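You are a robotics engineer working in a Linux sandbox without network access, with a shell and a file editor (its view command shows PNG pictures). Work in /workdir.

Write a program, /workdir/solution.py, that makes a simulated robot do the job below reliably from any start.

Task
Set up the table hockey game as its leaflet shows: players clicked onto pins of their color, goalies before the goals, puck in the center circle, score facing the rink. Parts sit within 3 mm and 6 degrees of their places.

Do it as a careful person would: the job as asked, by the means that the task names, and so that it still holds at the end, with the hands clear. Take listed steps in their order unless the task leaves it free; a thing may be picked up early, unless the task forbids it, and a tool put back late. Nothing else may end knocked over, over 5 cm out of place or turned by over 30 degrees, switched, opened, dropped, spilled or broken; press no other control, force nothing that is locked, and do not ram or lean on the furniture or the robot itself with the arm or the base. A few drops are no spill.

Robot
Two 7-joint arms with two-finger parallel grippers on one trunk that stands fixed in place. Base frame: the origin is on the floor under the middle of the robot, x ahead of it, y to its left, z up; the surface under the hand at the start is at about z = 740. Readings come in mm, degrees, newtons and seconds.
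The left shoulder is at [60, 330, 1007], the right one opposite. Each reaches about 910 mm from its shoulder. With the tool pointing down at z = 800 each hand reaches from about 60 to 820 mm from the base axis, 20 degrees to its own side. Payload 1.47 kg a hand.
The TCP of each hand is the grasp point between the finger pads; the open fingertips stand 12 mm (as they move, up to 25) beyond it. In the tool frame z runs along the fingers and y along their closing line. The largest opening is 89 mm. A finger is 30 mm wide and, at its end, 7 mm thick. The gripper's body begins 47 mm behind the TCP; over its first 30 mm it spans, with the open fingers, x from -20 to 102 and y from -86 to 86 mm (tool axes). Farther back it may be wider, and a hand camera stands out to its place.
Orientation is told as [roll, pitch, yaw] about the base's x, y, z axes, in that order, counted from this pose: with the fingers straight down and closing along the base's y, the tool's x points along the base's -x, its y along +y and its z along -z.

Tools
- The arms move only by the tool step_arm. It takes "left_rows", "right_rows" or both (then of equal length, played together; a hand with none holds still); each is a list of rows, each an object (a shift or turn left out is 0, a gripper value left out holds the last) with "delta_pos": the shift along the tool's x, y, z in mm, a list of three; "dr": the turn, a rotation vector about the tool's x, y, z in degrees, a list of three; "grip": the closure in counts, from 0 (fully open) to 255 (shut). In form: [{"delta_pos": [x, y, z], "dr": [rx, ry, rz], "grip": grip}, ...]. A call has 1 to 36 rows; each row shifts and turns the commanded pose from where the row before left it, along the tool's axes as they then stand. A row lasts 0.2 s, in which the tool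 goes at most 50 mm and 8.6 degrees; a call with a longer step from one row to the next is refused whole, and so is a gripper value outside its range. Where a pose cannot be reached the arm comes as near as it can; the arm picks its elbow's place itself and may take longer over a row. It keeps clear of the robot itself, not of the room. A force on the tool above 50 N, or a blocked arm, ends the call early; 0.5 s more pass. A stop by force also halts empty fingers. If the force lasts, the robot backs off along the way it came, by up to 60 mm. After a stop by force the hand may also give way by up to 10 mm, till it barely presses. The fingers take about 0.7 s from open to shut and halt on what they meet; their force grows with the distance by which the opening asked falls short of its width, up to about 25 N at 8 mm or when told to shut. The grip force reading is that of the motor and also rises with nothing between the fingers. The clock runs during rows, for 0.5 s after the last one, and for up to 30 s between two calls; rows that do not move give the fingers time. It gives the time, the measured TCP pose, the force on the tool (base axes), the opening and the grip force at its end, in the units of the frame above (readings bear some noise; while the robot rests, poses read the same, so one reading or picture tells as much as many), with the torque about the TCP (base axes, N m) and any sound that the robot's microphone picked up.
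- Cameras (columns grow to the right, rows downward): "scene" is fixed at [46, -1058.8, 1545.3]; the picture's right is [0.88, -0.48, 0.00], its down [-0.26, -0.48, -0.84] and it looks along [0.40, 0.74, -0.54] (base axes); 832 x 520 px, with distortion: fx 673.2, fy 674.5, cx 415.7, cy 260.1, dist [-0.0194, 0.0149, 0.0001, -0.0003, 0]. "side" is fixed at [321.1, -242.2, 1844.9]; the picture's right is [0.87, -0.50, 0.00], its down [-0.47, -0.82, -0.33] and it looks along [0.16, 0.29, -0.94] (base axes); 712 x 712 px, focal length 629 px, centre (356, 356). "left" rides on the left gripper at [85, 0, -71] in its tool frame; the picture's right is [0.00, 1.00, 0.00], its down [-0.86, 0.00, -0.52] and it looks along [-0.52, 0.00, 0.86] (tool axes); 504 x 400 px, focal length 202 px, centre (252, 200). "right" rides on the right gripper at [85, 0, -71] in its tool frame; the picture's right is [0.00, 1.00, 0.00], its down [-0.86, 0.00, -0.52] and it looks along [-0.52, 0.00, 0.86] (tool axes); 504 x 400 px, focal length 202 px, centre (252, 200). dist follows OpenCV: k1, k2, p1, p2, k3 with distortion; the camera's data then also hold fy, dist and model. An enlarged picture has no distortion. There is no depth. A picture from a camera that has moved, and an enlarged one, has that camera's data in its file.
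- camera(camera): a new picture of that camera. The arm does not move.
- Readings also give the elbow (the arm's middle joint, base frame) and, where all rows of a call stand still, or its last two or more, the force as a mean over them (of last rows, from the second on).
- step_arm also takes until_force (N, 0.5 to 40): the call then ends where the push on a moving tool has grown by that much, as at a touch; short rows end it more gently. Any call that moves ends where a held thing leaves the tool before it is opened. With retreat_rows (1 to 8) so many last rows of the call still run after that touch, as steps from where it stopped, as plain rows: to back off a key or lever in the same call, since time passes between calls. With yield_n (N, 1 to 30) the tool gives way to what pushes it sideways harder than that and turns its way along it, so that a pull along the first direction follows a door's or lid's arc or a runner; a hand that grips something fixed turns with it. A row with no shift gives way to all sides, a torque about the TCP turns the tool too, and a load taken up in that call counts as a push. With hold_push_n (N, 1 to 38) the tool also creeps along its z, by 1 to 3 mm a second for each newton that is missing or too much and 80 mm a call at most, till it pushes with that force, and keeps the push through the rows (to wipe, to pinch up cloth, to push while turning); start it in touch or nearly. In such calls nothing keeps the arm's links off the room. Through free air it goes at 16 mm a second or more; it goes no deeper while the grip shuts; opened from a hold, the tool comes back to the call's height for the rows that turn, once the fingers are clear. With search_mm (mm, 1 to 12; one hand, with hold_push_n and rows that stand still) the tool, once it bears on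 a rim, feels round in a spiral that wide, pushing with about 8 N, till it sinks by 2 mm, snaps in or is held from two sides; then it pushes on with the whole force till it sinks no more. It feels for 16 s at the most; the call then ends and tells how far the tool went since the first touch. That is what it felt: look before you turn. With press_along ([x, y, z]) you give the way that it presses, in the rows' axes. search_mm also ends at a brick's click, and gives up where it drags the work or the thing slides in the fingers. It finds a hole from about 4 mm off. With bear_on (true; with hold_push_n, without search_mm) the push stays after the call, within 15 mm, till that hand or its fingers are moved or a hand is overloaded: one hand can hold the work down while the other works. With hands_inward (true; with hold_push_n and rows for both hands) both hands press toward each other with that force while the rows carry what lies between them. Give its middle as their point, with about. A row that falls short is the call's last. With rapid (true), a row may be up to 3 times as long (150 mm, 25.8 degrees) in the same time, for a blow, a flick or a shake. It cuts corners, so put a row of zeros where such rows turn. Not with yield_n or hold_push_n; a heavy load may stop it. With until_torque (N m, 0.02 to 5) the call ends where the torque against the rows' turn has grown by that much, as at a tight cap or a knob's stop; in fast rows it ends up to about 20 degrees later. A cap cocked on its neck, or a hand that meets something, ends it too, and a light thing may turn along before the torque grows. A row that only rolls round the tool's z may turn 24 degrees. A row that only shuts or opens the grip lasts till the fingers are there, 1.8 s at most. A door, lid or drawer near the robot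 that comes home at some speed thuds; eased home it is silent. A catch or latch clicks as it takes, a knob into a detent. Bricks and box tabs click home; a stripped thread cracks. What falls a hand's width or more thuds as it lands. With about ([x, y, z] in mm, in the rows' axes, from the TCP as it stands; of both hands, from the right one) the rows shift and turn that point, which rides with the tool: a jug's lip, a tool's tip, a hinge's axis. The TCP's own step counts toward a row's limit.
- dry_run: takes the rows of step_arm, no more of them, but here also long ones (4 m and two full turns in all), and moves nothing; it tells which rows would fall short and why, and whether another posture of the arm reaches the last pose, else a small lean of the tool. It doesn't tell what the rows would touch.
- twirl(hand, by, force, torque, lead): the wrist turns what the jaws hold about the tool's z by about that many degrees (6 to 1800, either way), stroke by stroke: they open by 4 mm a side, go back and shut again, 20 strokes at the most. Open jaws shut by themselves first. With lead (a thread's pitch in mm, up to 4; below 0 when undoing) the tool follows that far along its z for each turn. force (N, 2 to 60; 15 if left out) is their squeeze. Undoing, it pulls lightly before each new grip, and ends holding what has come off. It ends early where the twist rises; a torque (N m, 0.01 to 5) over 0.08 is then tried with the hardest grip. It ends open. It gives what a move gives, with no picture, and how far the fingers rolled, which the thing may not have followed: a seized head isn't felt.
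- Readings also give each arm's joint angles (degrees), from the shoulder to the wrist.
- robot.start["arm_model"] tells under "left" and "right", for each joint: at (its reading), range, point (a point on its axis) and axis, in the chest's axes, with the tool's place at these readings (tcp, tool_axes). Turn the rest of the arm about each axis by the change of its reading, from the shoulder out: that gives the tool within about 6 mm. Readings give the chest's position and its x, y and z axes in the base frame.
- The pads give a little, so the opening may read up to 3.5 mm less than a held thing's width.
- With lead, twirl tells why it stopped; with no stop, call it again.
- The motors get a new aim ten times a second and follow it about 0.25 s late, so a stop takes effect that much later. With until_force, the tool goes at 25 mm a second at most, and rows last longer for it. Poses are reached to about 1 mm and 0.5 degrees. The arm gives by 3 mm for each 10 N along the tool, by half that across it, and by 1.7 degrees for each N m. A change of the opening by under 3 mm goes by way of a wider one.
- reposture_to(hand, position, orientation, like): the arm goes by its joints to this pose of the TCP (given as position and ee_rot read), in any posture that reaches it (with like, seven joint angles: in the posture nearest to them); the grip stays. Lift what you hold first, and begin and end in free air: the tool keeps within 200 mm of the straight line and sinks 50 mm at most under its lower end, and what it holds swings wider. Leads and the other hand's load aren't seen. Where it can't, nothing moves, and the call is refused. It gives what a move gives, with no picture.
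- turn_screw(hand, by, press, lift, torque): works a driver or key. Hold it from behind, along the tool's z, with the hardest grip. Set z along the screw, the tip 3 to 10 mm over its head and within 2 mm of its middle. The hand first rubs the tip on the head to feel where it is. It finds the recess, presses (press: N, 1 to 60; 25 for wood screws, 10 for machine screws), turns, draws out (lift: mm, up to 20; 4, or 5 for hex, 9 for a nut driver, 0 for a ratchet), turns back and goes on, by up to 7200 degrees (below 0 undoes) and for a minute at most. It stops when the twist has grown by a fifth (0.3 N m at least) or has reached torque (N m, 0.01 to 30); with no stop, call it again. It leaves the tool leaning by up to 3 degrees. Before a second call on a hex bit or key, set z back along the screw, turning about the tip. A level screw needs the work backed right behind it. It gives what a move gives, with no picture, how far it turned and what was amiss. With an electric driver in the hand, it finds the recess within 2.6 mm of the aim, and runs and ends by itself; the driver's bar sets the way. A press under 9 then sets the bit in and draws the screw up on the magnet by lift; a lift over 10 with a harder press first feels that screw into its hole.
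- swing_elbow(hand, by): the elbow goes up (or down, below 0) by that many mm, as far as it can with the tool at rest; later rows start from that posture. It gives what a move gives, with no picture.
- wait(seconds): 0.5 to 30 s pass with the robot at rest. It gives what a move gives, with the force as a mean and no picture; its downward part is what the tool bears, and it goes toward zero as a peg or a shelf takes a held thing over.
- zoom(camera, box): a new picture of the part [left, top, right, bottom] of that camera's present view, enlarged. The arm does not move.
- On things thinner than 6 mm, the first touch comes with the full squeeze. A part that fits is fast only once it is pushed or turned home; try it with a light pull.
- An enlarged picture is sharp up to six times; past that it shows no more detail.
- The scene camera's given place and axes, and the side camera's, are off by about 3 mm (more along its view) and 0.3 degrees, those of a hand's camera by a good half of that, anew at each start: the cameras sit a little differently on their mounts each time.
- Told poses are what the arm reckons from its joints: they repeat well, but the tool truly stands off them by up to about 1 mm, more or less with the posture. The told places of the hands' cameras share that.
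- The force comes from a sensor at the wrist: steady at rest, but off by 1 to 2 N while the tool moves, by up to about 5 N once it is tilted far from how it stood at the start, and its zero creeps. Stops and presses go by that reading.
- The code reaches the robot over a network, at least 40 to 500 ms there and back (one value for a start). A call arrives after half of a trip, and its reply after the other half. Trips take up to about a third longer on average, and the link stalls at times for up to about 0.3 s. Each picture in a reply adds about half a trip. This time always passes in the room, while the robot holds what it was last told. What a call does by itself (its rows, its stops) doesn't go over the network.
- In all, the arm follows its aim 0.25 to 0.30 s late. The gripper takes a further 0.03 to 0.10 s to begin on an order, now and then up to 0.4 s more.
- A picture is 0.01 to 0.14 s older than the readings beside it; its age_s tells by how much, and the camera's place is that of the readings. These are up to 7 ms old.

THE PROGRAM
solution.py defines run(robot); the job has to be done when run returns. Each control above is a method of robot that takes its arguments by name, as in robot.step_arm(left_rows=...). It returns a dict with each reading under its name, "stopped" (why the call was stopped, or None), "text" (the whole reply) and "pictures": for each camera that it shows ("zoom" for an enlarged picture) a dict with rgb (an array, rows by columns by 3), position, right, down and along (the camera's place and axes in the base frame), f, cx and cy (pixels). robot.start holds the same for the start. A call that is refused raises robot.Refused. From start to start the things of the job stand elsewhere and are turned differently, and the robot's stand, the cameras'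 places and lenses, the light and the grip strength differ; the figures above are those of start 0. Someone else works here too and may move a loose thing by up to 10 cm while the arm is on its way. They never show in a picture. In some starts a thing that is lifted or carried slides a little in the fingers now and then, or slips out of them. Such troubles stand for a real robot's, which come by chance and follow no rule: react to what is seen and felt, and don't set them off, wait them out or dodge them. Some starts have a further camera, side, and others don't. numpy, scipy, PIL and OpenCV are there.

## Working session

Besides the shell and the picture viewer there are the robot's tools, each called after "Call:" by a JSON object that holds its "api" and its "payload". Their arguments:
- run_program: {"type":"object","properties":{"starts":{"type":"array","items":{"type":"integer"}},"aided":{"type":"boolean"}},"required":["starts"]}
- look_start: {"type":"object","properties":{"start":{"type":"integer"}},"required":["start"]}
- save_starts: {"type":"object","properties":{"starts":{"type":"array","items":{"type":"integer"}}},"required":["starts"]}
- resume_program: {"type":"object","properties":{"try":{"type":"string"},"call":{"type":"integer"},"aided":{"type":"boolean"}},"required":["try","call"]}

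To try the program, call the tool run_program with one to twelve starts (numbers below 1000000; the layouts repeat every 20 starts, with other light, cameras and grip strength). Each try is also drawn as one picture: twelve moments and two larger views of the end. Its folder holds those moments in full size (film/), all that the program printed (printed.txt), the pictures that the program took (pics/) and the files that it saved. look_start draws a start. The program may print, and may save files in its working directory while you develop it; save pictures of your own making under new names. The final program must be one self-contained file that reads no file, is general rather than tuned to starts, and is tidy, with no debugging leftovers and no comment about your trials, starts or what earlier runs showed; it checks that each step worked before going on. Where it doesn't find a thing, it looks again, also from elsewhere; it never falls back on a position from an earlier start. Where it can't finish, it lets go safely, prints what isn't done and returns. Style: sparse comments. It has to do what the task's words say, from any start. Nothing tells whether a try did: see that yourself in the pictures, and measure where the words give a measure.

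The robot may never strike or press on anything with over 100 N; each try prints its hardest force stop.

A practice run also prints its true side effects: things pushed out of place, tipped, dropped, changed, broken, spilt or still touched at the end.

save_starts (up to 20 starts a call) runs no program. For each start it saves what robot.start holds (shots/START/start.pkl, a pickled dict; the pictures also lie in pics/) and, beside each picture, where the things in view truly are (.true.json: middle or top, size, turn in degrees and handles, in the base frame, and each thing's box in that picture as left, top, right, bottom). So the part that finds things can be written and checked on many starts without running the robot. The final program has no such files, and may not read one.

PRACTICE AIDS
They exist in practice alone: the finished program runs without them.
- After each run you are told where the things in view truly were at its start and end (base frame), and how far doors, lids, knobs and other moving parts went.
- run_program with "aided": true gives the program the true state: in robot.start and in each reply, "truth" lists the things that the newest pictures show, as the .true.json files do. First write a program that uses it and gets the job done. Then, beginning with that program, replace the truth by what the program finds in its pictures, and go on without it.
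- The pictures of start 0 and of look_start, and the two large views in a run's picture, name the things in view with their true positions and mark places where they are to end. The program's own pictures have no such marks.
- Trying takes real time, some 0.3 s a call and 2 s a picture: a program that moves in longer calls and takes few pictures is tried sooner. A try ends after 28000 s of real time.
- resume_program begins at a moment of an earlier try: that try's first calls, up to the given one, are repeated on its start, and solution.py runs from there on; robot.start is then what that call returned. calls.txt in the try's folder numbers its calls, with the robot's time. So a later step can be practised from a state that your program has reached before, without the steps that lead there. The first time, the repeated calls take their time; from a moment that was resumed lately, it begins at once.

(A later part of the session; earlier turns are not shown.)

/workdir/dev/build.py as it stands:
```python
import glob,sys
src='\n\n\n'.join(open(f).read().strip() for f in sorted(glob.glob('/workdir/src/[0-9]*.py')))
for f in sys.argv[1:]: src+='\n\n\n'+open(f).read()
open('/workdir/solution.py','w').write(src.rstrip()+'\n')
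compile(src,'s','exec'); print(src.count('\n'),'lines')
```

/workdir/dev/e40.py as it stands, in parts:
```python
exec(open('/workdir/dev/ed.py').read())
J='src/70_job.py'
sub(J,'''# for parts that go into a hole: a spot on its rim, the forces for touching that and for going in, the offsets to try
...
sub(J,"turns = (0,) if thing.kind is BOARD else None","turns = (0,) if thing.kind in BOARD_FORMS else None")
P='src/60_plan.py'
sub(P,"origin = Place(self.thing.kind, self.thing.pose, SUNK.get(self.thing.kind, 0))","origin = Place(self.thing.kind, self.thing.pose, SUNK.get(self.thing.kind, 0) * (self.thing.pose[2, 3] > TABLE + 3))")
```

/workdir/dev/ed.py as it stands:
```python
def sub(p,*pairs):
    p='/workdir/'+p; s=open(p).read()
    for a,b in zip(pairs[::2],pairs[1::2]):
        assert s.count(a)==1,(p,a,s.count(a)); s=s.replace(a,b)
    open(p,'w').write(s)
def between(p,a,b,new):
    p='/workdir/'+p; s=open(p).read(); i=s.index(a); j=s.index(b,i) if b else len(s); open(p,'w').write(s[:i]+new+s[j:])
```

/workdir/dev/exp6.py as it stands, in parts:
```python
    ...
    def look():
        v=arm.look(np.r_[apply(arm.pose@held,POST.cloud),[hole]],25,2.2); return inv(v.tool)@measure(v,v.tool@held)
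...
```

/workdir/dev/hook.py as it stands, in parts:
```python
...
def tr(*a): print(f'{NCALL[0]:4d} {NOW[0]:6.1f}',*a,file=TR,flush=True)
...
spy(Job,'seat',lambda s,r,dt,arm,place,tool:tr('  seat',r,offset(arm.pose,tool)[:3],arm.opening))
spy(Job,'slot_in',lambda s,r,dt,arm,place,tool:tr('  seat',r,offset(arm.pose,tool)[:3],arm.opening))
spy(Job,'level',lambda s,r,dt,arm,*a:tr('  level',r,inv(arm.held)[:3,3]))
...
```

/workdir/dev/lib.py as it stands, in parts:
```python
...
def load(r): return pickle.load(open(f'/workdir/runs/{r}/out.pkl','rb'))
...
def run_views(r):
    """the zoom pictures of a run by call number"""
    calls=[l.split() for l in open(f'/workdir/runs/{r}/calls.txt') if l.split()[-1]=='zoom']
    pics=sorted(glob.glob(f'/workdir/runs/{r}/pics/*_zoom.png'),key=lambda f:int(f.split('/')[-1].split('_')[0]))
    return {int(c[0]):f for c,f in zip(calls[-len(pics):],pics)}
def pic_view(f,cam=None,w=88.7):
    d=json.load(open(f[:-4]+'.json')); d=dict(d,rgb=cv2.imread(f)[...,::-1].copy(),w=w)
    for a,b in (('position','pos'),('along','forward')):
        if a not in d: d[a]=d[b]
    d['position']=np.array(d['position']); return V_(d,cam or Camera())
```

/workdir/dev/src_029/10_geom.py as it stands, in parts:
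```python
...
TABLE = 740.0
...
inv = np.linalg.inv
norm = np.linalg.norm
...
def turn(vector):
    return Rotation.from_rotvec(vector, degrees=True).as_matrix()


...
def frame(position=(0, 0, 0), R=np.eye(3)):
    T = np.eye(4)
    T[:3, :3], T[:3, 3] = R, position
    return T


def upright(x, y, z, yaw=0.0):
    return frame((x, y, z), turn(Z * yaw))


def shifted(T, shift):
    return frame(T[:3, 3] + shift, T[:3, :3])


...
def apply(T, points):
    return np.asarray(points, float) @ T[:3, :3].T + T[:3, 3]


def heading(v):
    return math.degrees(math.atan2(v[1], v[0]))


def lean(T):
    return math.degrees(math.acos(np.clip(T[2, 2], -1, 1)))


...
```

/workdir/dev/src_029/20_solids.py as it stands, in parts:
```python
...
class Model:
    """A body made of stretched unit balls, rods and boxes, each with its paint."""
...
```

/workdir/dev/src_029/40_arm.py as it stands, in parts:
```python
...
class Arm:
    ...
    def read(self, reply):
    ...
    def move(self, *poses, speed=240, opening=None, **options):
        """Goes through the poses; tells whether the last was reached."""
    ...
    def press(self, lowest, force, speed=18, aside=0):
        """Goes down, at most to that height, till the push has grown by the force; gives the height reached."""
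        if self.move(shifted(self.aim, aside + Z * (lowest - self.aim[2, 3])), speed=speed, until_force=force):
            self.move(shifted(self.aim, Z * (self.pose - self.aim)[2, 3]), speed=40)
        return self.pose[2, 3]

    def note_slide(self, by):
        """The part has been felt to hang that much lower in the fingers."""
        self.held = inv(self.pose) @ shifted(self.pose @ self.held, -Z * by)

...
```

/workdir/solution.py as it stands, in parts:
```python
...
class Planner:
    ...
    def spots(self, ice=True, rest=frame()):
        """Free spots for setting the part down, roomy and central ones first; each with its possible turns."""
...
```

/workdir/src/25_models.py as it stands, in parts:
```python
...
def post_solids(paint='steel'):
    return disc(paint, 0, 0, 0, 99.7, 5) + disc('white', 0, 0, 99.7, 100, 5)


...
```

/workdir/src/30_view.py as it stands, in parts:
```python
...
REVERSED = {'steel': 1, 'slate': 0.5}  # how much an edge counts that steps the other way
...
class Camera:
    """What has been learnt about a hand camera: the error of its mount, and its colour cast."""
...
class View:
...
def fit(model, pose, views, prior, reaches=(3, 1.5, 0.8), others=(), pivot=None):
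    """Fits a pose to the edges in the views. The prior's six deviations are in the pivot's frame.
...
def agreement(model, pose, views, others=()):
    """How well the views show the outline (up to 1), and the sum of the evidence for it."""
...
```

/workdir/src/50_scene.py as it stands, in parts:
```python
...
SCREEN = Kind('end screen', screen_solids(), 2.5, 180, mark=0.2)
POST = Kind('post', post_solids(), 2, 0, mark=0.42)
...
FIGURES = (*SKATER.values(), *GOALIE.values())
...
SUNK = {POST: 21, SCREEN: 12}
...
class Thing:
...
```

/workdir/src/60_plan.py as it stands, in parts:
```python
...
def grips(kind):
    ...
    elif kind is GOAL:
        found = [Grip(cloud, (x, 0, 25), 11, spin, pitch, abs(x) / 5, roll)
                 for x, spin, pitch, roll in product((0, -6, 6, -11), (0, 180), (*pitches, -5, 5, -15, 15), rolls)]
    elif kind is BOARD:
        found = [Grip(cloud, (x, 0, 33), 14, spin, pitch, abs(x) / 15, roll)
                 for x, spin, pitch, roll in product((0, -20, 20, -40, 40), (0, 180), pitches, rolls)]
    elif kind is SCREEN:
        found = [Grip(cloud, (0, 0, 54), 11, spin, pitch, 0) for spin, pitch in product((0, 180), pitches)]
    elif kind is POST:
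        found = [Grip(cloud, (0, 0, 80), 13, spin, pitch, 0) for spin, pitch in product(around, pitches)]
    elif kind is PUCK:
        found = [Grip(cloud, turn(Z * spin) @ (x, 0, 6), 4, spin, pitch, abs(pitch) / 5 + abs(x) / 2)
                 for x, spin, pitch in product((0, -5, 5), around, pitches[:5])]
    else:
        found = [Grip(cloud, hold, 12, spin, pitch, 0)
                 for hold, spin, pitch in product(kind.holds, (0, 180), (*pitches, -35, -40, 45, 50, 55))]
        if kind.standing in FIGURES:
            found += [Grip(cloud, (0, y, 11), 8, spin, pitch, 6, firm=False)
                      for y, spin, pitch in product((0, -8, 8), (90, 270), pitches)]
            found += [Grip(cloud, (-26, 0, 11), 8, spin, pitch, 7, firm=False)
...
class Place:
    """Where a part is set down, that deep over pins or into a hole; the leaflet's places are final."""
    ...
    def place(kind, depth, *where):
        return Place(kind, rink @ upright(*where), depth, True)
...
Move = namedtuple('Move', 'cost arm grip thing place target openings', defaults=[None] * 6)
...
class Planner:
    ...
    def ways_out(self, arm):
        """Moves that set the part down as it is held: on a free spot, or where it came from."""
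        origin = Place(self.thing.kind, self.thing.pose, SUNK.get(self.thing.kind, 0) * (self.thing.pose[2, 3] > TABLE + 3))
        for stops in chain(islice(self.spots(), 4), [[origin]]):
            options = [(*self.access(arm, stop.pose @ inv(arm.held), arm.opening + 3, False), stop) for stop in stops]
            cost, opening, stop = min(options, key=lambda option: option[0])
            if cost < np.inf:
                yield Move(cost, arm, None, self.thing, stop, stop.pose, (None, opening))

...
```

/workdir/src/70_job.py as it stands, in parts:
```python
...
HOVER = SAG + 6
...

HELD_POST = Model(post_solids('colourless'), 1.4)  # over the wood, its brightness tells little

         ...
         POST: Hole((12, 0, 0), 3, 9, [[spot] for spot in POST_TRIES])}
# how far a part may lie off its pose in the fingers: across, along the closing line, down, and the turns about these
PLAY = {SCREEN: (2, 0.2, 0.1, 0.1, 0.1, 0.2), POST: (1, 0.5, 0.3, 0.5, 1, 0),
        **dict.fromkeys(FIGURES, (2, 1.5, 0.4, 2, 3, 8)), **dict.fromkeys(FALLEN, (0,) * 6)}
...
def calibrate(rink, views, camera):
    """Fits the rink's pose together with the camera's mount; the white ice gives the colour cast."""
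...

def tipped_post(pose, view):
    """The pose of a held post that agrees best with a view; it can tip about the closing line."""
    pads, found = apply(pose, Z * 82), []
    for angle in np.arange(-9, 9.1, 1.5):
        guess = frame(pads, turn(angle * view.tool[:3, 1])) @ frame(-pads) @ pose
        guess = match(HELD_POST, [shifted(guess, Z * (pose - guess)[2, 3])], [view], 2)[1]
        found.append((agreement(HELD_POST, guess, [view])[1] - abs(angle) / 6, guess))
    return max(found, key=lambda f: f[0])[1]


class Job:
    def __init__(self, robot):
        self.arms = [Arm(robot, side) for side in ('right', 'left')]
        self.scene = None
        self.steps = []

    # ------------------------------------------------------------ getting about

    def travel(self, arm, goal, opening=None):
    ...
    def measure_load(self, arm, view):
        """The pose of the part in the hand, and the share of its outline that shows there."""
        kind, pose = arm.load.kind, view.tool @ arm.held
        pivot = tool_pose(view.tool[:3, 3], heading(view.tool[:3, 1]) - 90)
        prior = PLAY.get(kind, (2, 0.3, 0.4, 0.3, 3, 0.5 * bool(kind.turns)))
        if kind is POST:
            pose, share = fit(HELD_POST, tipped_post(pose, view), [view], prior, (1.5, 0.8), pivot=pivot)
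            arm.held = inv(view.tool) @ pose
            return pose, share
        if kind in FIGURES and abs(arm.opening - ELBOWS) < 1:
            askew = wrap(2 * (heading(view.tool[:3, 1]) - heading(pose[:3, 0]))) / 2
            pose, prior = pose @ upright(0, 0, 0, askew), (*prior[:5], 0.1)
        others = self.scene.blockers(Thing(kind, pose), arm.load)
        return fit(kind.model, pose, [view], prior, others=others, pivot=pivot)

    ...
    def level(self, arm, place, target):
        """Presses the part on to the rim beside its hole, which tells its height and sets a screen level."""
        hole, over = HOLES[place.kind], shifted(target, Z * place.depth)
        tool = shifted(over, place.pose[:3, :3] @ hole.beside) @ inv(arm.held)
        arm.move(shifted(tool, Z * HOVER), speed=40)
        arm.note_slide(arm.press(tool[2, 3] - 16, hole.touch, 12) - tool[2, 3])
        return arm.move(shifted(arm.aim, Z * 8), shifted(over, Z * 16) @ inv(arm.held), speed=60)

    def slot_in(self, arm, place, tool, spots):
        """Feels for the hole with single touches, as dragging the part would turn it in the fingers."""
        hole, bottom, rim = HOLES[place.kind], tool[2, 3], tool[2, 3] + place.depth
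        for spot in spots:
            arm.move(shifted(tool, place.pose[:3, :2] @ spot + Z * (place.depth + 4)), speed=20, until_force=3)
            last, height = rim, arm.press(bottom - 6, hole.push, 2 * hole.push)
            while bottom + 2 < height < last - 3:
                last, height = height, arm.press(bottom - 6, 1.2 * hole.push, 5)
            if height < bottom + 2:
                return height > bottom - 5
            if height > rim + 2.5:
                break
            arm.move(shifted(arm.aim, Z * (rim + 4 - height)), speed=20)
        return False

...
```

View /workdir/my/t.png

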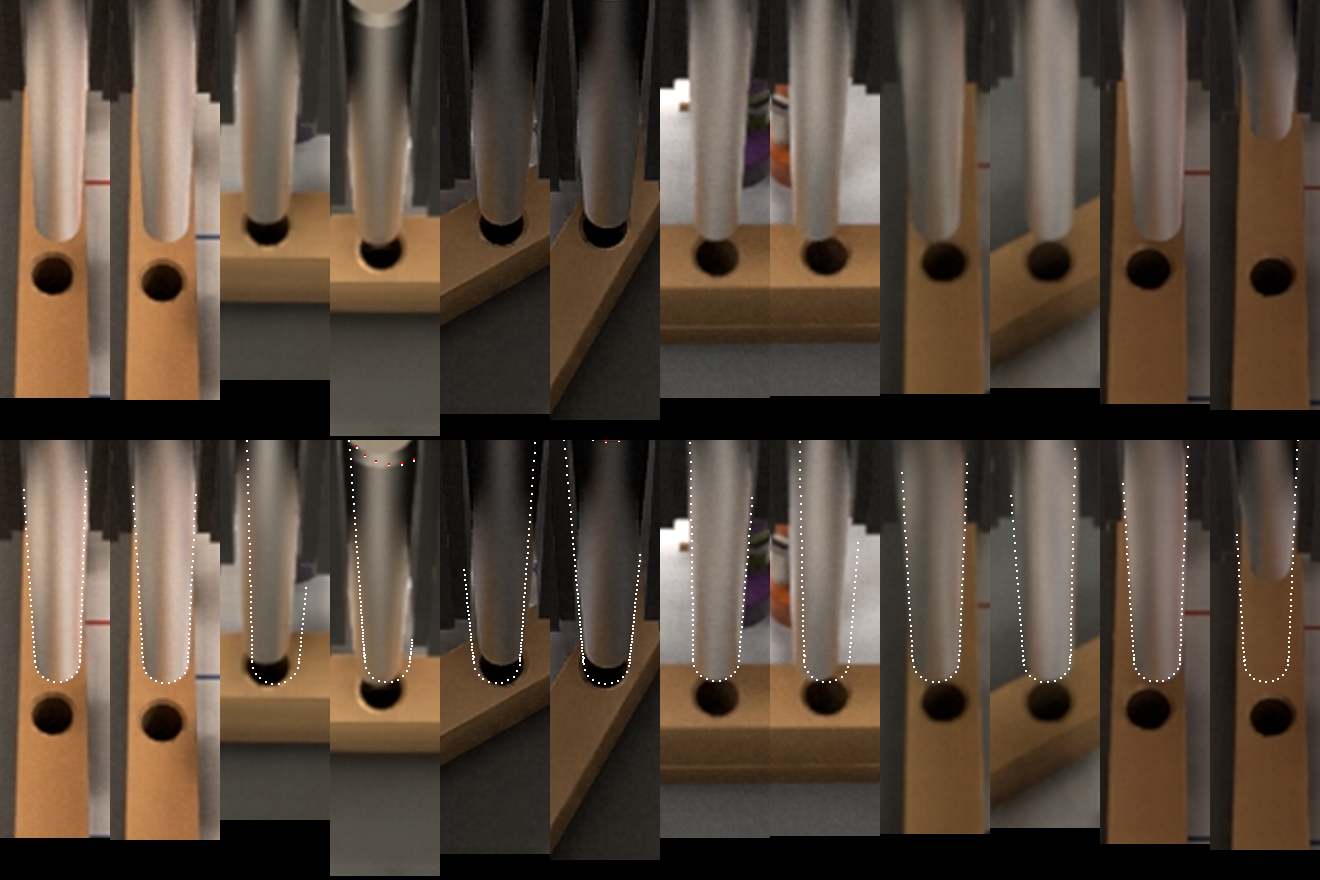

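```bash
cd /workdir; cat > dev/n4.py <<'EOF'
exec(open('/workdir/dev/lib.py').read())
D=pickle.load(open('/workdir/dev/k2.pkl','rb')); S=[d for d in D if d['k']=='post']
P=run_views('031_start117'); cam=Camera(); rink=calibrate(upright(469.5,-20,740,-90),[pic_view(P[c],cam) for c in (11,13,15,17)],cam)
for c in (359,448):
    v=pic_view(P[c],cam,9.6); T=upright(*v.tool[:2,3],796); S.append(dict(r=f'117_{c}',v=v,T0=T,T1=T,true=apply(T,Z*50)))
S=[d for d in S if not (d['r'] in('024_start38','024_start56','024_start54') and norm(apply(d['T1'],Z*50)-d['true'])>5)]
class A: pass
_map=View.map; K=[0]
def mp(self,paint):
    if paint=='colourless': return _map(self,paint)+K[0]/2.6*_map(self,'steel')
    return _map(self,paint)
View.map=mp
M1=Model(post_solids('colourless'),1.4); M2=Model(post_solids('colourless')+post_solids('steel'),1.4)
for name,k,rev,M in (('plain',0,None,M1),('k.5',.5,None,M1),('k.8',.8,None,M1),('k.5r',.5,.5,M1),('k.8r',.8,.7,M1),('both',0,None,M2),('both.5',.5,None,M2)):
    K[0]=k; REVERSED.pop('colourless',0); HELD_POST=M
    if rev: REVERSED['colourless']=rev
    N=[]; bad=[]
    for d in S:
        v=d['v']; arm=A(); arm.load=Thing(POST,d['T0']); arm.held=inv(v.tool)@d['T0']
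        T2,sh=Job.measure_load(None,arm,v)
        a=heading(v.tool[:3,1])-90; L=lambda e:(turn(Z*-a)@e)*(-1,1,1)
        e=L(apply(T2,Z*50)-d['true']); f=L((T2-d['T0'])[:3,3]); o=L((T2-d['T1'])[:3,3])
        N.append(np.r_[sh,lean(T2),e[:2],f[:2],o[:2]])
        if lean(T2)>1.5 or abs(o[1])>1: bad.append(f"{d['r']} l{lean(T2):.1f} {f[:2].round(1)}")
    N=np.array(N); print(name,len(N),'mean',N.mean(0),'sd',N.std(0),'minshare',N[:,0].min().round(2),bad)
EOF
export OMP_NUM_THREADS=1 OPENBLAS_NUM_THREADS=1; python3 dev/n4.py
```

```text
plain 62 mean [ 0.36  0.69 -0.43 -0.25 -0.87 -0.33 -0.28 -0.11] sd [0.08 0.69 0.69 0.72 1.41 0.65 1.46 0.51] minshare 0.19 ['024_start38 l3.6 [4.2 0.3]', '026_start60 l3.5 [ 2.8 -1.6]', '026_start60 l0.8 [-2.9 -2.2]', '026_start70 l3.1 [3.2 0.5]', '026_start70 l1.9 [ 2.4 -0.3]', '027_start61 l0.1 [-0.3 -2. ]']
k.5 62 mean [ 0.49  0.95 -0.21 -0.24 -1.14 -0.33 -0.54 -0.1 ] sd [0.11 1.33 1.08 0.88 2.28 0.76 2.18 0.53] minshare 0.23 ['024_start38 l3.3 [4.1 0.3]', '024_start39 l1.9 [ 2.5 -0.6]', '024_start56 l3.2 [ 2.9 -0.5]', '025_start55 l2.1 [ 0.4 -0.3]', '026_start60 l4.3 [-5.4 -1.7]', '026_start60 l9.4 [-15.2  -2.5]', '026_start65 l1.9 [-2.6  0.3]', '027_start76 l1.6 [0.7 2.7]', '027_start78 l0.4 [-0.7 -2.5]']
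k.8 62 mean [ 0.55  0.88 -0.18 -0.16 -1.16 -0.25 -0.56 -0.02] sd [0.12 1.26 1.12 0.76 2.24 0.7  2.19 0.4 ] minshare 0.35 ['024_start38 l1.8 [4.  0.2]', '024_start56 l3.2 [ 2.9 -0.4]', '025_start55 l2.1 [ 0.4 -0.3]', '026_start60 l1.6 [-1.8  0.5]', '026_start60 l9.8 [-16.   -2.6]', '026_start65 l1.9 [-2.7  0.3]', '027_start76 l0.4 [-1.   2.6]']
k.5r 62 mean [ 0.53  0.81 -0.56 -0.19 -0.7  -0.26 -0.11 -0.03] sd [0.09 0.78 0.98 0.69 1.51 0.51 1.38 0.16] minshare 0.36 ['024_start38 l3.9 [4.1 0.3]', '024_start56 l4.1 [ 3.1 -0.2]', '026_start60 l3.6 [2.8 0.3]', '027_start67 l2.7 [ 4.6 -1.3]']
k.8r 62 mean [ 0.63  1.31 -0.28 -0.2   0.04 -0.22  0.64  0.  ] sd [0.1  1.78 1.35 0.72 2.81 0.49 2.6  0.17] minshare 0.47 ['024_start27 l3.2 [6.1 0.2]', '024_start38 l3.9 [4.1 0.3]', '024_start54 l3.7 [2.6 0. ]', '024_start56 l9.6 [11.6 -0.2]', '025_start56 l6.2 [ 7.8 -0.1]', '026_start60 l3.7 [2.9 0.3]', '026_start60 l5.5 [ 6.2 -0.1]', '026_start70 l2.5 [ 3.  -0.2]', '027_start67 l2.8 [ 4.7 -1.3]', '027_start78 l7.0 [8.  0.2]']
both 62 mean [ 0.36  0.69 -0.43 -0.25 -0.87 -0.33 -0.28 -0.11] sd [0.08 0.69 0.69 0.72 1.41 0.65 1.46 0.51] minshare 0.19 ['024_start38 l3.6 [4.2 0.3]', '026_start60 l3.5 [ 2.8 -1.6]', '026_start60 l0.8 [-2.9 -2.2]', '026_start70 l3.1 [3.2 0.5]', '026_start70 l1.9 [ 2.4 -0.3]', '027_start61 l0.1 [-0.3 -2. ]']
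both.5 62 mean [ 0.49  0.95 -0.21 -0.24 -1.14 -0.33 -0.54 -0.1 ] sd [0.11 1.33 1.08 0.88 2.28 0.76 2.18 0.53] minshare 0.23 ['024_start38 l3.3 [4.1 0.3]', '024_start39 l1.9 [ 2.5 -0.6]', '024_start56 l3.2 [ 2.9 -0.5]', '025_start55 l2.1 [ 0.4 -0.3]', '026_start60 l4.3 [-5.4 -1.7]', '026_start60 l9.4 [-15.2  -2.5]', '026_start65 l1.9 [-2.6  0.3]', '027_start76 l1.6 [0.7 2.7]', '027_start78 l0.4 [-0.7 -2.5]']
```

```bash
cd /workdir; cat > dev/e41.py <<'EOF'
exec(open('/workdir/dev/ed.py').read())
J='src/70_job.py'
between(J,'HELD_POST =','# how far a part','''HELD_POST = Model(post_solids('colourless'), 1.4)  # against the wood its brightness tells little

# For parts that go into a hole: a spot on its rim, the spot for looking, the forces for touching the rim and for going
# in, and the offsets to try after each look. A post tips in the fingers when it misses, so each try gets a new look.
Hole = namedtuple('Hole', 'beside shown touch push rounds')
SLOT_TRIES = sorted([*product(1.2 * np.arange(-4, 5), [0]), *product(1.2 * np.arange(-2.5, 3), (1, -1))],
                    key=lambda spot: math.hypot(spot[0], 4 * spot[1]))
POST_TRIES = [(0, 0), *sorted(product((0, -1.8, 1.8), repeat=2), key=norm)]
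HOLES = {SCREEN: Hole((0, 5, 0), (0, 0, 16), 7, 2.5, 4 * [SLOT_TRIES]),
         POST: Hole((13, 0, 0), (13, 0, 6), 3, 9, [[spot] for spot in POST_TRIES])}
''')
sub(J,"POST: (1, 0.5, 0.3, 0.5, 1, 0),","POST: (0, 0.3, 0, 0.3, 0, 0),")
between(J,'def tipped_post','class Job:','''def tipped_post(pose, view, pivot):
    """The pose of a held post, which can tip about the closing line, as the view of its foot tells it."""
    pads, found = apply(pose, Z * 82), []
    for angle in np.arange(-9, 9.1, 0.5):
        guess = frame(pads, turn(angle * view.tool[:3, 1])) @ frame(-pads) @ pose
        guess = shifted(guess, Z * (pose - guess)[2, 3])
        found.append((agreement(HELD_POST, guess, [view])[1] - abs(angle) / 6, guess))
    return fit(HELD_POST, max(found, key=lambda f: f[0])[1], [view], (1, 0, 0.1, 0, 1, 0), (1.5, 0.8), pivot=pivot)[0]


''')
between(J,'''        if kind is POST:
            pose, share''','''        if kind in FIGURES and abs''','''        if kind is POST:
            pose = tipped_post(pose, view, pivot)
            arm.held = inv(view.tool) @ pose
''')
between(J,'''        hole, over = HOLES[place.kind], shifted''','''    def slot_in''','''        hole, over, axes = HOLES[place.kind], shifted(target, Z * place.depth), place.pose[:3, :3]
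        if axes @ hole.beside @ arm.aim[:3, 0] > 1:  # the part is not to hide the hole from the camera
            axes = axes * (-1, -1, 1)
        tool = shifted(over, axes @ hole.beside) @ inv(arm.held)
        arm.move(shifted(tool, Z * HOVER), speed=40)
        arm.note_slide(arm.press(tool[2, 3] - 16, hole.touch, 12) - tool[2, 3])
        return arm.move(shifted(arm.aim, Z * 8), shifted(over, axes @ hole.shown) @ inv(arm.held), speed=60)

''')
P='src/60_plan.py'
sub(P,"origin = Place(self.thing.kind, self.thing.pose, SUNK.get(self.thing.kind, 0) * (self.thing.pose[2, 3] > TABLE + 3))","""kind, pose = self.thing.kind, self.thing.pose
        origin = Place(kind, pose, SUNK.get(kind, 0) * (TABLE + 3 < pose[2, 3] < TABLE + 8))""",
"yield Move(cost, arm, None, self.thing","yield Move(cost, arm, None, self.thing")
EOF
python3 dev/e41.py;  awk 'length>120{print FILENAME": "FNR}' src/*.py; sed -i 's/arm=A(); arm.load=Thing(POST,d\[.T0.\]); arm.held/arm=A(); arm.opening=9.6; arm.load=Thing(POST,d["T0"]); arm.held/; s/Job.measure_load(None/Job.measure_load(JJ/' dev/n3.py; sed -i 's/^N=\[\]$/N=[]; JJ=A(); JJ.scene=A(); JJ.scene.blockers=lambda *a:[]/' dev/n3.py;  export OMP_NUM_THREADS=1 OPENBLAS_NUM_THREADS=1; python3 dev/n3.py; grep -n "def slot_in" -A16 src/70_job.py
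```

```text
024_start38 0.88 lean  3.4 foot-T0 [ 4.23  0.14 -0.  ] old [4.2  0.12] mid-true [-0.91  0.34  0.05] 0.0
024_start54 0.71 lean  2.2 foot-T0 [ 2.28 -0.02  0.03] old [ 1.98 -0.26] mid-true [1.93 0.1  0.33] 0.0
024_start56 0.57 lean  5.0 foot-T0 [-7.27 -0.38 -0.  ] old [3.26 1.01] mid-true [ 1.36  0.45 -2.05] 0.0
024_start56 0.74 lean  1.9 foot-T0 [-2.89 -0.49  0.01] old [ 1.62 -0.52] mid-true [ 0.22  0.36 -0.27] 0.0
026_start60 0.75 lean  1.6 foot-T0 [-2.11 -0.04  0.01] old [-0.02 -0.12] mid-true [ 0.96  0.12 -0.49] 0.0
026_start65 0.76 lean  2.1 foot-T0 [-3.37  0.29  0.  ] old [-1.92  0.28] mid-true [ 0.96  0.39 -0.46] 0.0
026_start68 0.87 lean  1.5 foot-T0 [-2.88  0.82  0.01] old [-2.35  0.8 ] mid-true [0.19 1.04 0.32] 0.0
026_start70 0.85 lean  2.0 foot-T0 [ 2.89 -0.54  0.04] old [-0.97 -0.35] mid-true [ 1.15 -1.8  -0.08] 0.0
026_start70 0.95 lean  2.0 foot-T0 [ 2.53 -0.34  0.07] old [-1.15 -0.44] mid-true [ 0.22 -1.2   0.23] 0.0
027_start76 0.78 lean  5.3 foot-T0 [ 7.17  0.55 -0.04] old [-0.96  0.94] mid-true [3.54 1.11 0.1 ] 0.0
117_359 0.75 lean  0.8 foot-T0 [-2.13 -0.35  0.02] old [-0.  0.] mid-true [-1.65  0.13  0.01] 0.0
117_406 0.55 lean  0.8 foot-T0 [0.13 1.4  0.02] old [-0.  0.] mid-true [-0.34  0.9   0.02] 0.0
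117_448 0.81 lean  0.9 foot-T0 [-0.76  0.47 -0.01] old [-0.  0.] mid-true [-0.02  0.35 -0.02] 0.0
52 share lean e e0 new-old
mean [ 0.79  0.63  0.13 -0.24 -0.28 -0.24 -0.39 -0.02 -0.27] 
sd [0.08 0.3  0.68 0.62 1.03 0.62 1.69 0.12 0.19] 
min [  0.51   0.18  -1.35  -1.38  -2.32  -1.44 -11.01  -0.84  -0.67] 
max [0.92 1.5  1.45 1.55 5.32 1.56 1.16 0.09 0.22]
024_start54 [ 2.9  0.  -0.2]; 024_start54 [-0.3 -0.2 -0.1]; 026_start60 [ 0.   0.  -0.3]; 026_start60 [ 0.1  2.1 -0.2]; 026_start70 [ 1.7 -3.5  0.2]; 026_start70 [ 3.2 -1.8  0.1]; 027_start61 [ 0.  -0.1 -0.4]; 027_start61 [-0.  -0.  -0.2]; 027_start78 [ 0.4  0.1 -0.5]; 027_start78 [-0.2  0.3 -0.4]; 117_359 [2.1 0.3 0. ]; 117_406 [-0.1 -1.4  0. ]; 284:    def slot_in(self, arm, place, tool, spots):
285-        """Feels for the hole with single touches, as dragging the part would turn it in the fingers."""
286-        hole, bottom, rim = HOLES[place.kind], tool[2, 3], tool[2, 3] + place.depth
287-        for spot in spots:
288-            arm.move(shifted(tool, place.pose[:3, :2] @ spot + Z * (place.depth + 4)), speed=20, until_force=3)
289-            last, height = rim, arm.press(bottom - 6, hole.push, 2 * hole.push)
290-            while bottom + 2 < height < last - 3:
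291-                last, height = height, arm.press(bottom - 6, 1.2 * hole.push, 5)
292-            if height < bottom + 2:
293-                return height > bottom - 5
294-            if height > rim + 2.5:
295-                break
296-            arm.move(shifted(arm.aim, Z * (rim + 4 - height)), speed=20)
297-        return False
298-
299-    def put(self, move):
300-        """Brings the part to a place and lets go of it there; tells whether it could."""
```

```bash
cd /workdir; cat > dev/miss.py <<'EOF'
_slot=Job.slot_in; OFFS=[(4,0),(0,0),(0,-4),(3,3),(0,0),(-4,0),(0,4)][::-1]
def slot_in(self,arm,place,tool,spots):
    if place.kind is POST and OFFS:
        o=OFFS.pop()
        if any(o): spots=[o]
    tr('  probe',spots[0],f'lean in hand {180-lean(arm.held):.1f} tool {180-lean(tool):.1f}')
    return _slot(self,arm,place,tool,spots)
Job.slot_in=slot_in
_ls=leaflet_steps
def leaflet_steps(rink): return _ls(rink)[5:6]
EOF
python3 dev/build.py dev/hook.py dev/miss.py; tail -c 600 solution.py; ls runs | tail -5; sed -n 380,400p runs/031_start113/calls.txt; cat runs/031_start113/printed.txt runs/031_start117/printed.txt
```

```text
1729 lines
  try: _run(Spy(robot))
    except SystemExit as e: print('EXIT',e)
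    finally:
        pickle.dump(LOG,open('out.pkl','wb')); tr('END',f'cpu {time.process_time():.0f}s')



_slot=Job.slot_in; OFFS=[(4,0),(0,0),(0,-4),(3,3),(0,0),(-4,0),(0,4)][::-1]
def slot_in(self,arm,place,tool,spots):
    if place.kind is POST and OFFS:
        o=OFFS.pop()
        if any(o): spots=[o]
    tr('  probe',spots[0],f'lean in hand {180-lean(arm.held):.1f} tool {180-lean(tool):.1f}')
    return _slot(self,arm,place,tool,spots)
Job.slot_in=slot_in
_ls=leaflet_steps
def leaflet_steps(rink): return _ls(rink)[5:6]
031_start116
031_start117
031_start118
031_start119
032_start117
380 975.4 s step_arm
381 975.9 s zoom
382 977.7 s step_arm
383 981.1 s step_arm
384 982.8 s step_arm
385 985.0 s step_arm
386 987.9 s step_arm
387 989.2 s step_arm
388 996.3 s step_arm
389 998.0 s step_arm
390 998.5 s zoom
391 999.4 s zoom
392 1002.1 s step_arm
393 1002.6 s zoom
394 1003.4 s zoom
395 1010.4 s step_arm
396 1011.0 s zoom
397 1011.7 s zoom
398 1023.2 s step_arm
399 1024.9 s step_arm
400 1025.4 s zoom
Looking again: the scoreboard slipped out.
Looking again: the scoreboard could not be gripped.
Not done: scoreboard
Looking again: the post could not be gripped.
Looking again: the post could not be gripped.
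Looking again: the post could not be gripped.
Looking again: the post is not where it was.
Looking again: the post is not where it was.
Looking again: the post could not be gripped.
Looking again: the post is not where it was.
Not done: post, scoreboard
```

Call:
{"api": "run_program", "payload": {"starts": [117,60,70,76], "aided": true}}

```text
start 117: the program crashed; ended at 220 s after 97 calls; force stops 0; side effects: th post0 is still touched; picture: runs/033_start117/film.png
truly, at the start (base frame, mm): toy goal middle [328.0, 375.0, 759.0], turned -75.0 degrees; end screen middle [631.0, 300.0, 778.0], turned -90.0 degrees; scoreboard post middle [593.0, -369.0, 795.0], turned -91.0 degrees; toy goal middle [720.0, -300.0, 759.0], turned 14.0 degrees; end screen middle [581.0, 300.0, 778.0], turned -90.0 degrees; scoreboard post middle [595.0, -313.0, 795.0], turned -91.0 degrees; toy scoreboard middle [500.0, -409.0, 763.0], turned 80.0 degrees; toy puck middle [719.0, 297.0, 745.0], turned 48.0 degrees; purple toy goalie middle [286.0, 161.0, 772.0], turned -158.0 degrees; purple toy skater middle [328.0, 247.0, 772.0], turned -127.0 degrees; purple toy skater middle [517.0, 309.0, 772.0], turned 42.0 degrees; purple toy skater middle [428.0, 372.0, 772.0], turned 128.0 degrees; purple toy skater middle [435.0, 295.0, 772.0], turned 164.0 degrees; purple toy skater middle [390.0, 242.0, 772.0], turned -33.0 degrees; orange toy goalie middle [743.0, -372.0, 772.0], turned -98.0 degrees; orange toy skater middle [308.0, -218.0, 772.0], turned -53.0 degrees
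truly, at the end (base frame, mm): toy goal middle [328.0, 375.0, 759.0], turned -75.0 degrees; end screen middle [631.0, 300.0, 778.0], turned -90.0 degrees; scoreboard post middle [586.0, 16.0, 834.0], turned 90.0 degrees; toy goal middle [720.0, -300.0, 759.0], turned 14.0 degrees; end screen middle [581.0, 300.0, 778.0], turned -90.0 degrees; scoreboard post middle [595.0, -313.0, 795.0], turned -91.0 degrees; toy scoreboard middle [500.0, -409.0, 763.0], turned 80.0 degrees; toy puck middle [719.0, 297.0, 745.0], turned 48.0 degrees; purple toy goalie middle [286.0, 161.0, 772.0], turned -158.0 degrees; purple toy skater middle [328.0, 247.0, 772.0], turned -127.0 degrees; purple toy skater middle [517.0, 309.0, 772.0], turned 42.0 degrees; purple toy skater middle [428.0, 372.0, 772.0], turned 128.0 degrees; purple toy skater middle [435.0, 295.0, 772.0], turned 164.0 degrees; purple toy skater middle [390.0, 242.0, 772.0], turned -33.0 degrees; orange toy goalie middle [743.0, -372.0, 772.0], turned -98.0 degrees; orange toy skater middle [308.0, -218.0, 772.0], turned -53.0 degrees
Traceback (most recent call last):
  File "solution.py", line 1713, in run
    try: _run(Spy(robot))
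         ~~~~^^^^^^^^^^^^
  File "solution.py", line 1623, in run
    job.finish()
    ~~~~~~~~~~^^
  File "solution.py", line 1611, in finish
    if not all(map(self.work_on, self.steps)):
           ~~~^^^^^^^^^^^^^^^^^^^^^^^^^^^^^^^
  File "solution.py", line 1592, in work_on
    self.attempt(move)
    ~~~~~~~~~~~~^^^^^^
  File "solution.py", line 1602, in attempt
    self.carry_out(move)
    ~~~~~~~~~~~~~~^^^^^^
  File "solution.py", line 1566, in carry_out
    if self.put(way):
       ~~~~~~~~^^^^^
  File "solution.py", line 1528, in put
    if self.check_hold(arm, self.slot_in(arm, place, tool, spots) if spots else self.seat(arm, place, tool)):
                            ~~~~~~~~~~~~^^^^^^^^^^^^^^^^^^^^^^^^^
  File "solution.py", line 1726, in slot_in
    return _slot(self,arm,place,tool,spots)
  File "solution.py", line 1690, in g
    t0=time.process_time(); r=f(self,*a,**k); after(self,r,time.process_time()-t0,*a); return r
                                              ~~~~~^^^^^^^^^^^^^^^^^^^^^^^^^^^^^^^^^^
TypeError: <lambda>() takes 6 positional arguments but 7 were given

start 60: the program crashed; ended at 191 s after 100 calls; force stops 0; side effects: th post0 is still touched; picture: runs/033_start60/film.png
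truly, at the start (base frame, mm): toy goal middle [736.0, 111.0, 759.0], turned 0.0 degrees; end screen middle [759.0, 397.0, 778.0], turned -91.0 degrees; scoreboard post middle [716.0, -378.0, 795.0], turned -105.0 degrees; toy goal middle [790.0, -249.0, 759.0], turned -77.0 degrees; end screen middle [709.0, 398.0, 778.0], turned -91.0 degrees; scoreboard post middle [730.0, -324.0, 795.0], turned -105.0 degrees; toy scoreboard middle [557.0, -328.0, 763.0], turned 1.0 degrees; toy puck middle [506.0, 320.0, 745.0], turned 175.0 degrees; purple toy goalie middle [444.0, 345.0, 772.0], turned 48.0 degrees; purple toy skater middle [388.0, 254.0, 772.0], turned -99.0 degrees; purple toy skater middle [462.0, 413.0, 772.0], turned 41.0 degrees; purple toy skater middle [521.0, 434.0, 772.0], turned -60.0 degrees; purple toy skater middle [382.0, 203.0, 772.0], turned -98.0 degrees; purple toy skater middle [657.0, 347.0, 772.0], turned -170.0 degrees; orange toy goalie middle [731.0, -60.0, 772.0], turned -65.0 degrees; orange toy skater middle [391.0, -98.0, 772.0], turned -116.0 degrees
truly, at the end (base frame, mm): toy goal middle [736.0, 111.0, 759.0], turned 0.0 degrees; end screen middle [759.0, 397.0, 778.0], turned -91.0 degrees; scoreboard post middle [678.0, -13.0, 806.0], turned 0.0 degrees; toy goal middle [790.0, -249.0, 759.0], turned -77.0 degrees; end screen middle [709.0, 398.0, 778.0], turned -91.0 degrees; scoreboard post middle [730.0, -324.0, 795.0], turned -105.0 degrees; toy scoreboard middle [557.0, -328.0, 763.0], turned 1.0 degrees; toy puck middle [506.0, 320.0, 745.0], turned 175.0 degrees; purple toy goalie middle [444.0, 345.0, 772.0], turned 48.0 degrees; purple toy skater middle [388.0, 254.0, 772.0], turned -99.0 degrees; purple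 toy skater middle [462.0, 413.0, 772.0], turned 41.0 degrees; purple toy skater middle [521.0, 434.0, 772.0], turned -60.0 degrees; purple toy skater middle [382.0, 203.0, 772.0], turned -98.0 degrees; purple toy skater middle [657.0, 347.0, 772.0], turned -170.0 degrees; orange toy goalie middle [731.0, -60.0, 772.0], turned -65.0 degrees; orange toy skater middle [391.0, -98.0, 772.0], turned -116.0 degrees
Traceback (most recent call last):
  File "solution.py", line 1713, in run
    try: _run(Spy(robot))
         ~~~~^^^^^^^^^^^^
  File "solution.py", line 1623, in run
    job.finish()
    ~~~~~~~~~~^^
  File "solution.py", line 1611, in finish
    if not all(map(self.work_on, self.steps)):
           ~~~^^^^^^^^^^^^^^^^^^^^^^^^^^^^^^^
  File "solution.py", line 1592, in work_on
    self.attempt(move)
    ~~~~~~~~~~~~^^^^^^
  File "solution.py", line 1602, in attempt
    self.carry_out(move)
    ~~~~~~~~~~~~~~^^^^^^
  File "solution.py", line 1566, in carry_out
    if self.put(way):
       ~~~~~~~~^^^^^
  File "solution.py", line 1528, in put
    if self.check_hold(arm, self.slot_in(arm, place, tool, spots) if spots else self.seat(arm, place, tool)):
                            ~~~~~~~~~~~~^^^^^^^^^^^^^^^^^^^^^^^^^
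  File "solution.py", line 1726, in slot_in
    return _slot(self,arm,place,tool,spots)
  File "solution.py", line 1690, in g
    t0=time.process_time(); r=f(self,*a,**k); after(self,r,time.process_time()-t0,*a); return r
                                              ~~~~~^^^^^^^^^^^^^^^^^^^^^^^^^^^^^^^^^^
TypeError: <lambda>() takes 6 positional arguments but 7 were given

start 70: the program crashed; ended at 197 s after 97 calls; force stops 0; side effects: th post0 is still touched; picture: runs/033_start70/film.png
truly, at the start (base frame, mm): toy goal middle [593.0, 303.0, 759.0], turned -91.0 degrees; end screen middle [774.0, 194.0, 778.0], turned -87.0 degrees; scoreboard post middle [802.0, -390.0, 795.0], turned -92.0 degrees; toy goal middle [636.0, -384.0, 759.0], turned 175.0 degrees; end screen middle [724.0, 191.0, 778.0], turned -87.0 degrees; scoreboard post middle [804.0, -334.0, 795.0], turned -92.0 degrees; toy scoreboard middle [685.0, -433.0, 763.0], turned -90.0 degrees; toy puck middle [426.0, 321.0, 745.0], turned -78.0 degrees; purple toy goalie middle [440.0, -84.0, 772.0], turned -147.0 degrees; purple toy skater middle [434.0, 43.0, 772.0], turned -177.0 degrees; purple toy skater middle [565.0, 221.0, 772.0], turned 1.0 degrees; purple toy skater middle [618.0, 245.0, 772.0], turned -106.0 degrees; purple toy skater middle [460.0, 249.0, 772.0], turned 4.0 degrees; purple toy skater middle [549.0, 160.0, 772.0], turned 84.0 degrees; orange toy goalie middle [527.0, -530.0, 772.0], turned -100.0 degrees; orange toy skater middle [500.0, -462.0, 772.0], turned -47.0 degrees
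truly, at the end (base frame, mm): toy goal middle [593.0, 303.0, 759.0], turned -91.0 degrees; end screen middle [774.0, 194.0, 778.0], turned -87.0 degrees; scoreboard post middle [736.0, -85.0, 834.0], turned -90.0 degrees; toy goal middle [636.0, -384.0, 759.0], turned 175.0 degrees; end screen middle [724.0, 191.0, 778.0], turned -87.0 degrees; scoreboard post middle [804.0, -334.0, 795.0], turned -92.0 degrees; toy scoreboard middle [685.0, -433.0, 763.0], turned -90.0 degrees; toy puck middle [426.0, 321.0, 745.0], turned -78.0 degrees; purple toy goalie middle [440.0, -84.0, 772.0], turned -147.0 degrees; purple toy skater middle [434.0, 43.0, 772.0], turned -177.0 degrees; purple toy skater middle [565.0, 221.0, 772.0], turned 1.0 degrees; purple toy skater middle [618.0, 245.0, 772.0], turned -106.0 degrees; purple toy skater middle [460.0, 249.0, 772.0], turned 4.0 degrees; purple toy skater middle [549.0, 160.0, 772.0], turned 84.0 degrees; orange toy goalie middle [527.0, -530.0, 772.0], turned -100.0 degrees; orange toy skater middle [500.0, -462.0, 772.0], turned -47.0 degrees
Traceback (most recent call last):
  File "solution.py", line 1713, in run
    try: _run(Spy(robot))
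         ~~~~^^^^^^^^^^^^
  File "solution.py", line 1623, in run
    job.finish()
    ~~~~~~~~~~^^
  File "solution.py", line 1611, in finish
    if not all(map(self.work_on, self.steps)):
           ~~~^^^^^^^^^^^^^^^^^^^^^^^^^^^^^^^
  File "solution.py", line 1592, in work_on
    self.attempt(move)
    ~~~~~~~~~~~~^^^^^^
  File "solution.py", line 1602, in attempt
    self.carry_out(move)
    ~~~~~~~~~~~~~~^^^^^^
  File "solution.py", line 1566, in carry_out
    if self.put(way):
       ~~~~~~~~^^^^^
  File "solution.py", line 1528, in put
    if self.check_hold(arm, self.slot_in(arm, place, tool, spots) if spots else self.seat(arm, place, tool)):
                            ~~~~~~~~~~~~^^^^^^^^^^^^^^^^^^^^^^^^^
  File "solution.py", line 1726, in slot_in
    return _slot(self,arm,place,tool,spots)
  File "solution.py", line 1690, in g
    t0=time.process_time(); r=f(self,*a,**k); after(self,r,time.process_time()-t0,*a); return r
                                              ~~~~~^^^^^^^^^^^^^^^^^^^^^^^^^^^^^^^^^^
TypeError: <lambda>() takes 6 positional arguments but 7 were given

start 76: the program crashed; ended at 212 s after 99 calls; force stops 0; side effects: th post0 is still touched; picture: runs/033_start76/film.png
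truly, at the start (base frame, mm): toy goal middle [434.0, 270.0, 759.0], turned 166.0 degrees; end screen middle [565.0, 197.0, 778.0], turned -100.0 degrees; scoreboard post middle [673.0, -413.0, 795.0], turned -63.0 degrees; toy goal middle [477.0, -403.0, 759.0], turned -41.0 degrees; end screen middle [516.0, 205.0, 778.0], turned -100.0 degrees; scoreboard post middle [648.0, -363.0, 795.0], turned -63.0 degrees; toy scoreboard middle [558.0, -443.0, 763.0], turned -103.0 degrees; toy puck middle [253.0, 122.0, 745.0], turned 105.0 degrees; purple toy goalie middle [294.0, 56.0, 772.0], turned -25.0 degrees; purple toy skater middle [296.0, -32.0, 772.0], turned -130.0 degrees; purple toy skater middle [286.0, 233.0, 772.0], turned -28.0 degrees; purple toy skater middle [421.0, 174.0, 772.0], turned 164.0 degrees; purple toy skater middle [344.0, 132.0, 772.0], turned -125.0 degrees; purple toy skater middle [573.0, 314.0, 772.0], turned -31.0 degrees; orange toy goalie middle [619.0, -548.0, 772.0], turned -75.0 degrees; orange toy skater middle [267.0, -159.0, 772.0], turned 174.0 degrees
truly, at the end (base frame, mm): toy goal middle [434.0, 270.0, 759.0], turned 166.0 degrees; end screen middle [565.0, 197.0, 778.0], turned -100.0 degrees; scoreboard post middle [586.0, -85.0, 835.0], turned 90.0 degrees; toy goal middle [477.0, -403.0, 759.0], turned -41.0 degrees; end screen middle [516.0, 205.0, 778.0], turned -100.0 degrees; scoreboard post middle [648.0, -363.0, 795.0], turned -64.0 degrees; toy scoreboard middle [558.0, -443.0, 763.0], turned -103.0 degrees; toy puck middle [253.0, 122.0, 745.0], turned 105.0 degrees; purple toy goalie middle [294.0, 56.0, 772.0], turned -25.0 degrees; purple toy skater middle [296.0, -32.0, 772.0], turned -130.0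 degrees; purple toy skater middle [286.0, 233.0, 772.0], turned -28.0 degrees; purple toy skater middle [421.0, 174.0, 772.0], turned 164.0 degrees; purple toy skater middle [344.0, 132.0, 772.0], turned -125.0 degrees; purple toy skater middle [573.0, 314.0, 772.0], turned -31.0 degrees; orange toy goalie middle [619.0, -548.0, 772.0], turned -75.0 degrees; orange toy skater middle [267.0, -159.0, 772.0], turned 174.0 degrees
Traceback (most recent call last):
  File "solution.py", line 1713, in run
    try: _run(Spy(robot))
         ~~~~^^^^^^^^^^^^
  File "solution.py", line 1623, in run
    job.finish()
    ~~~~~~~~~~^^
  File "solution.py", line 1611, in finish
    if not all(map(self.work_on, self.steps)):
           ~~~^^^^^^^^^^^^^^^^^^^^^^^^^^^^^^^
  File "solution.py", line 1592, in work_on
    self.attempt(move)
    ~~~~~~~~~~~~^^^^^^
  File "solution.py", line 1602, in attempt
    self.carry_out(move)
    ~~~~~~~~~~~~~~^^^^^^
  File "solution.py", line 1566, in carry_out
    if self.put(way):
       ~~~~~~~~^^^^^
  File "solution.py", line 1528, in put
    if self.check_hold(arm, self.slot_in(arm, place, tool, spots) if spots else self.seat(arm, place, tool)):
                            ~~~~~~~~~~~~^^^^^^^^^^^^^^^^^^^^^^^^^
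  File "solution.py", line 1726, in slot_in
    return _slot(self,arm,place,tool,spots)
  File "solution.py", line 1690, in g
    t0=time.process_time(); r=f(self,*a,**k); after(self,r,time.process_time()-t0,*a); return r
                                              ~~~~~^^^^^^^^^^^^^^^^^^^^^^^^^^^^^^^^^^
TypeError: <lambda>() takes 6 positional arguments but 7 were given
```

```bash
cd /workdir; sed -i "s/spy(Job,'slot_in',lambda s,r,dt,arm,place,tool:/spy(Job,'slot_in',lambda s,r,dt,arm,place,tool,spots:/" dev/hook.py; python3 dev/build.py dev/hook.py dev/miss.py
```

```text
1729 lines
```

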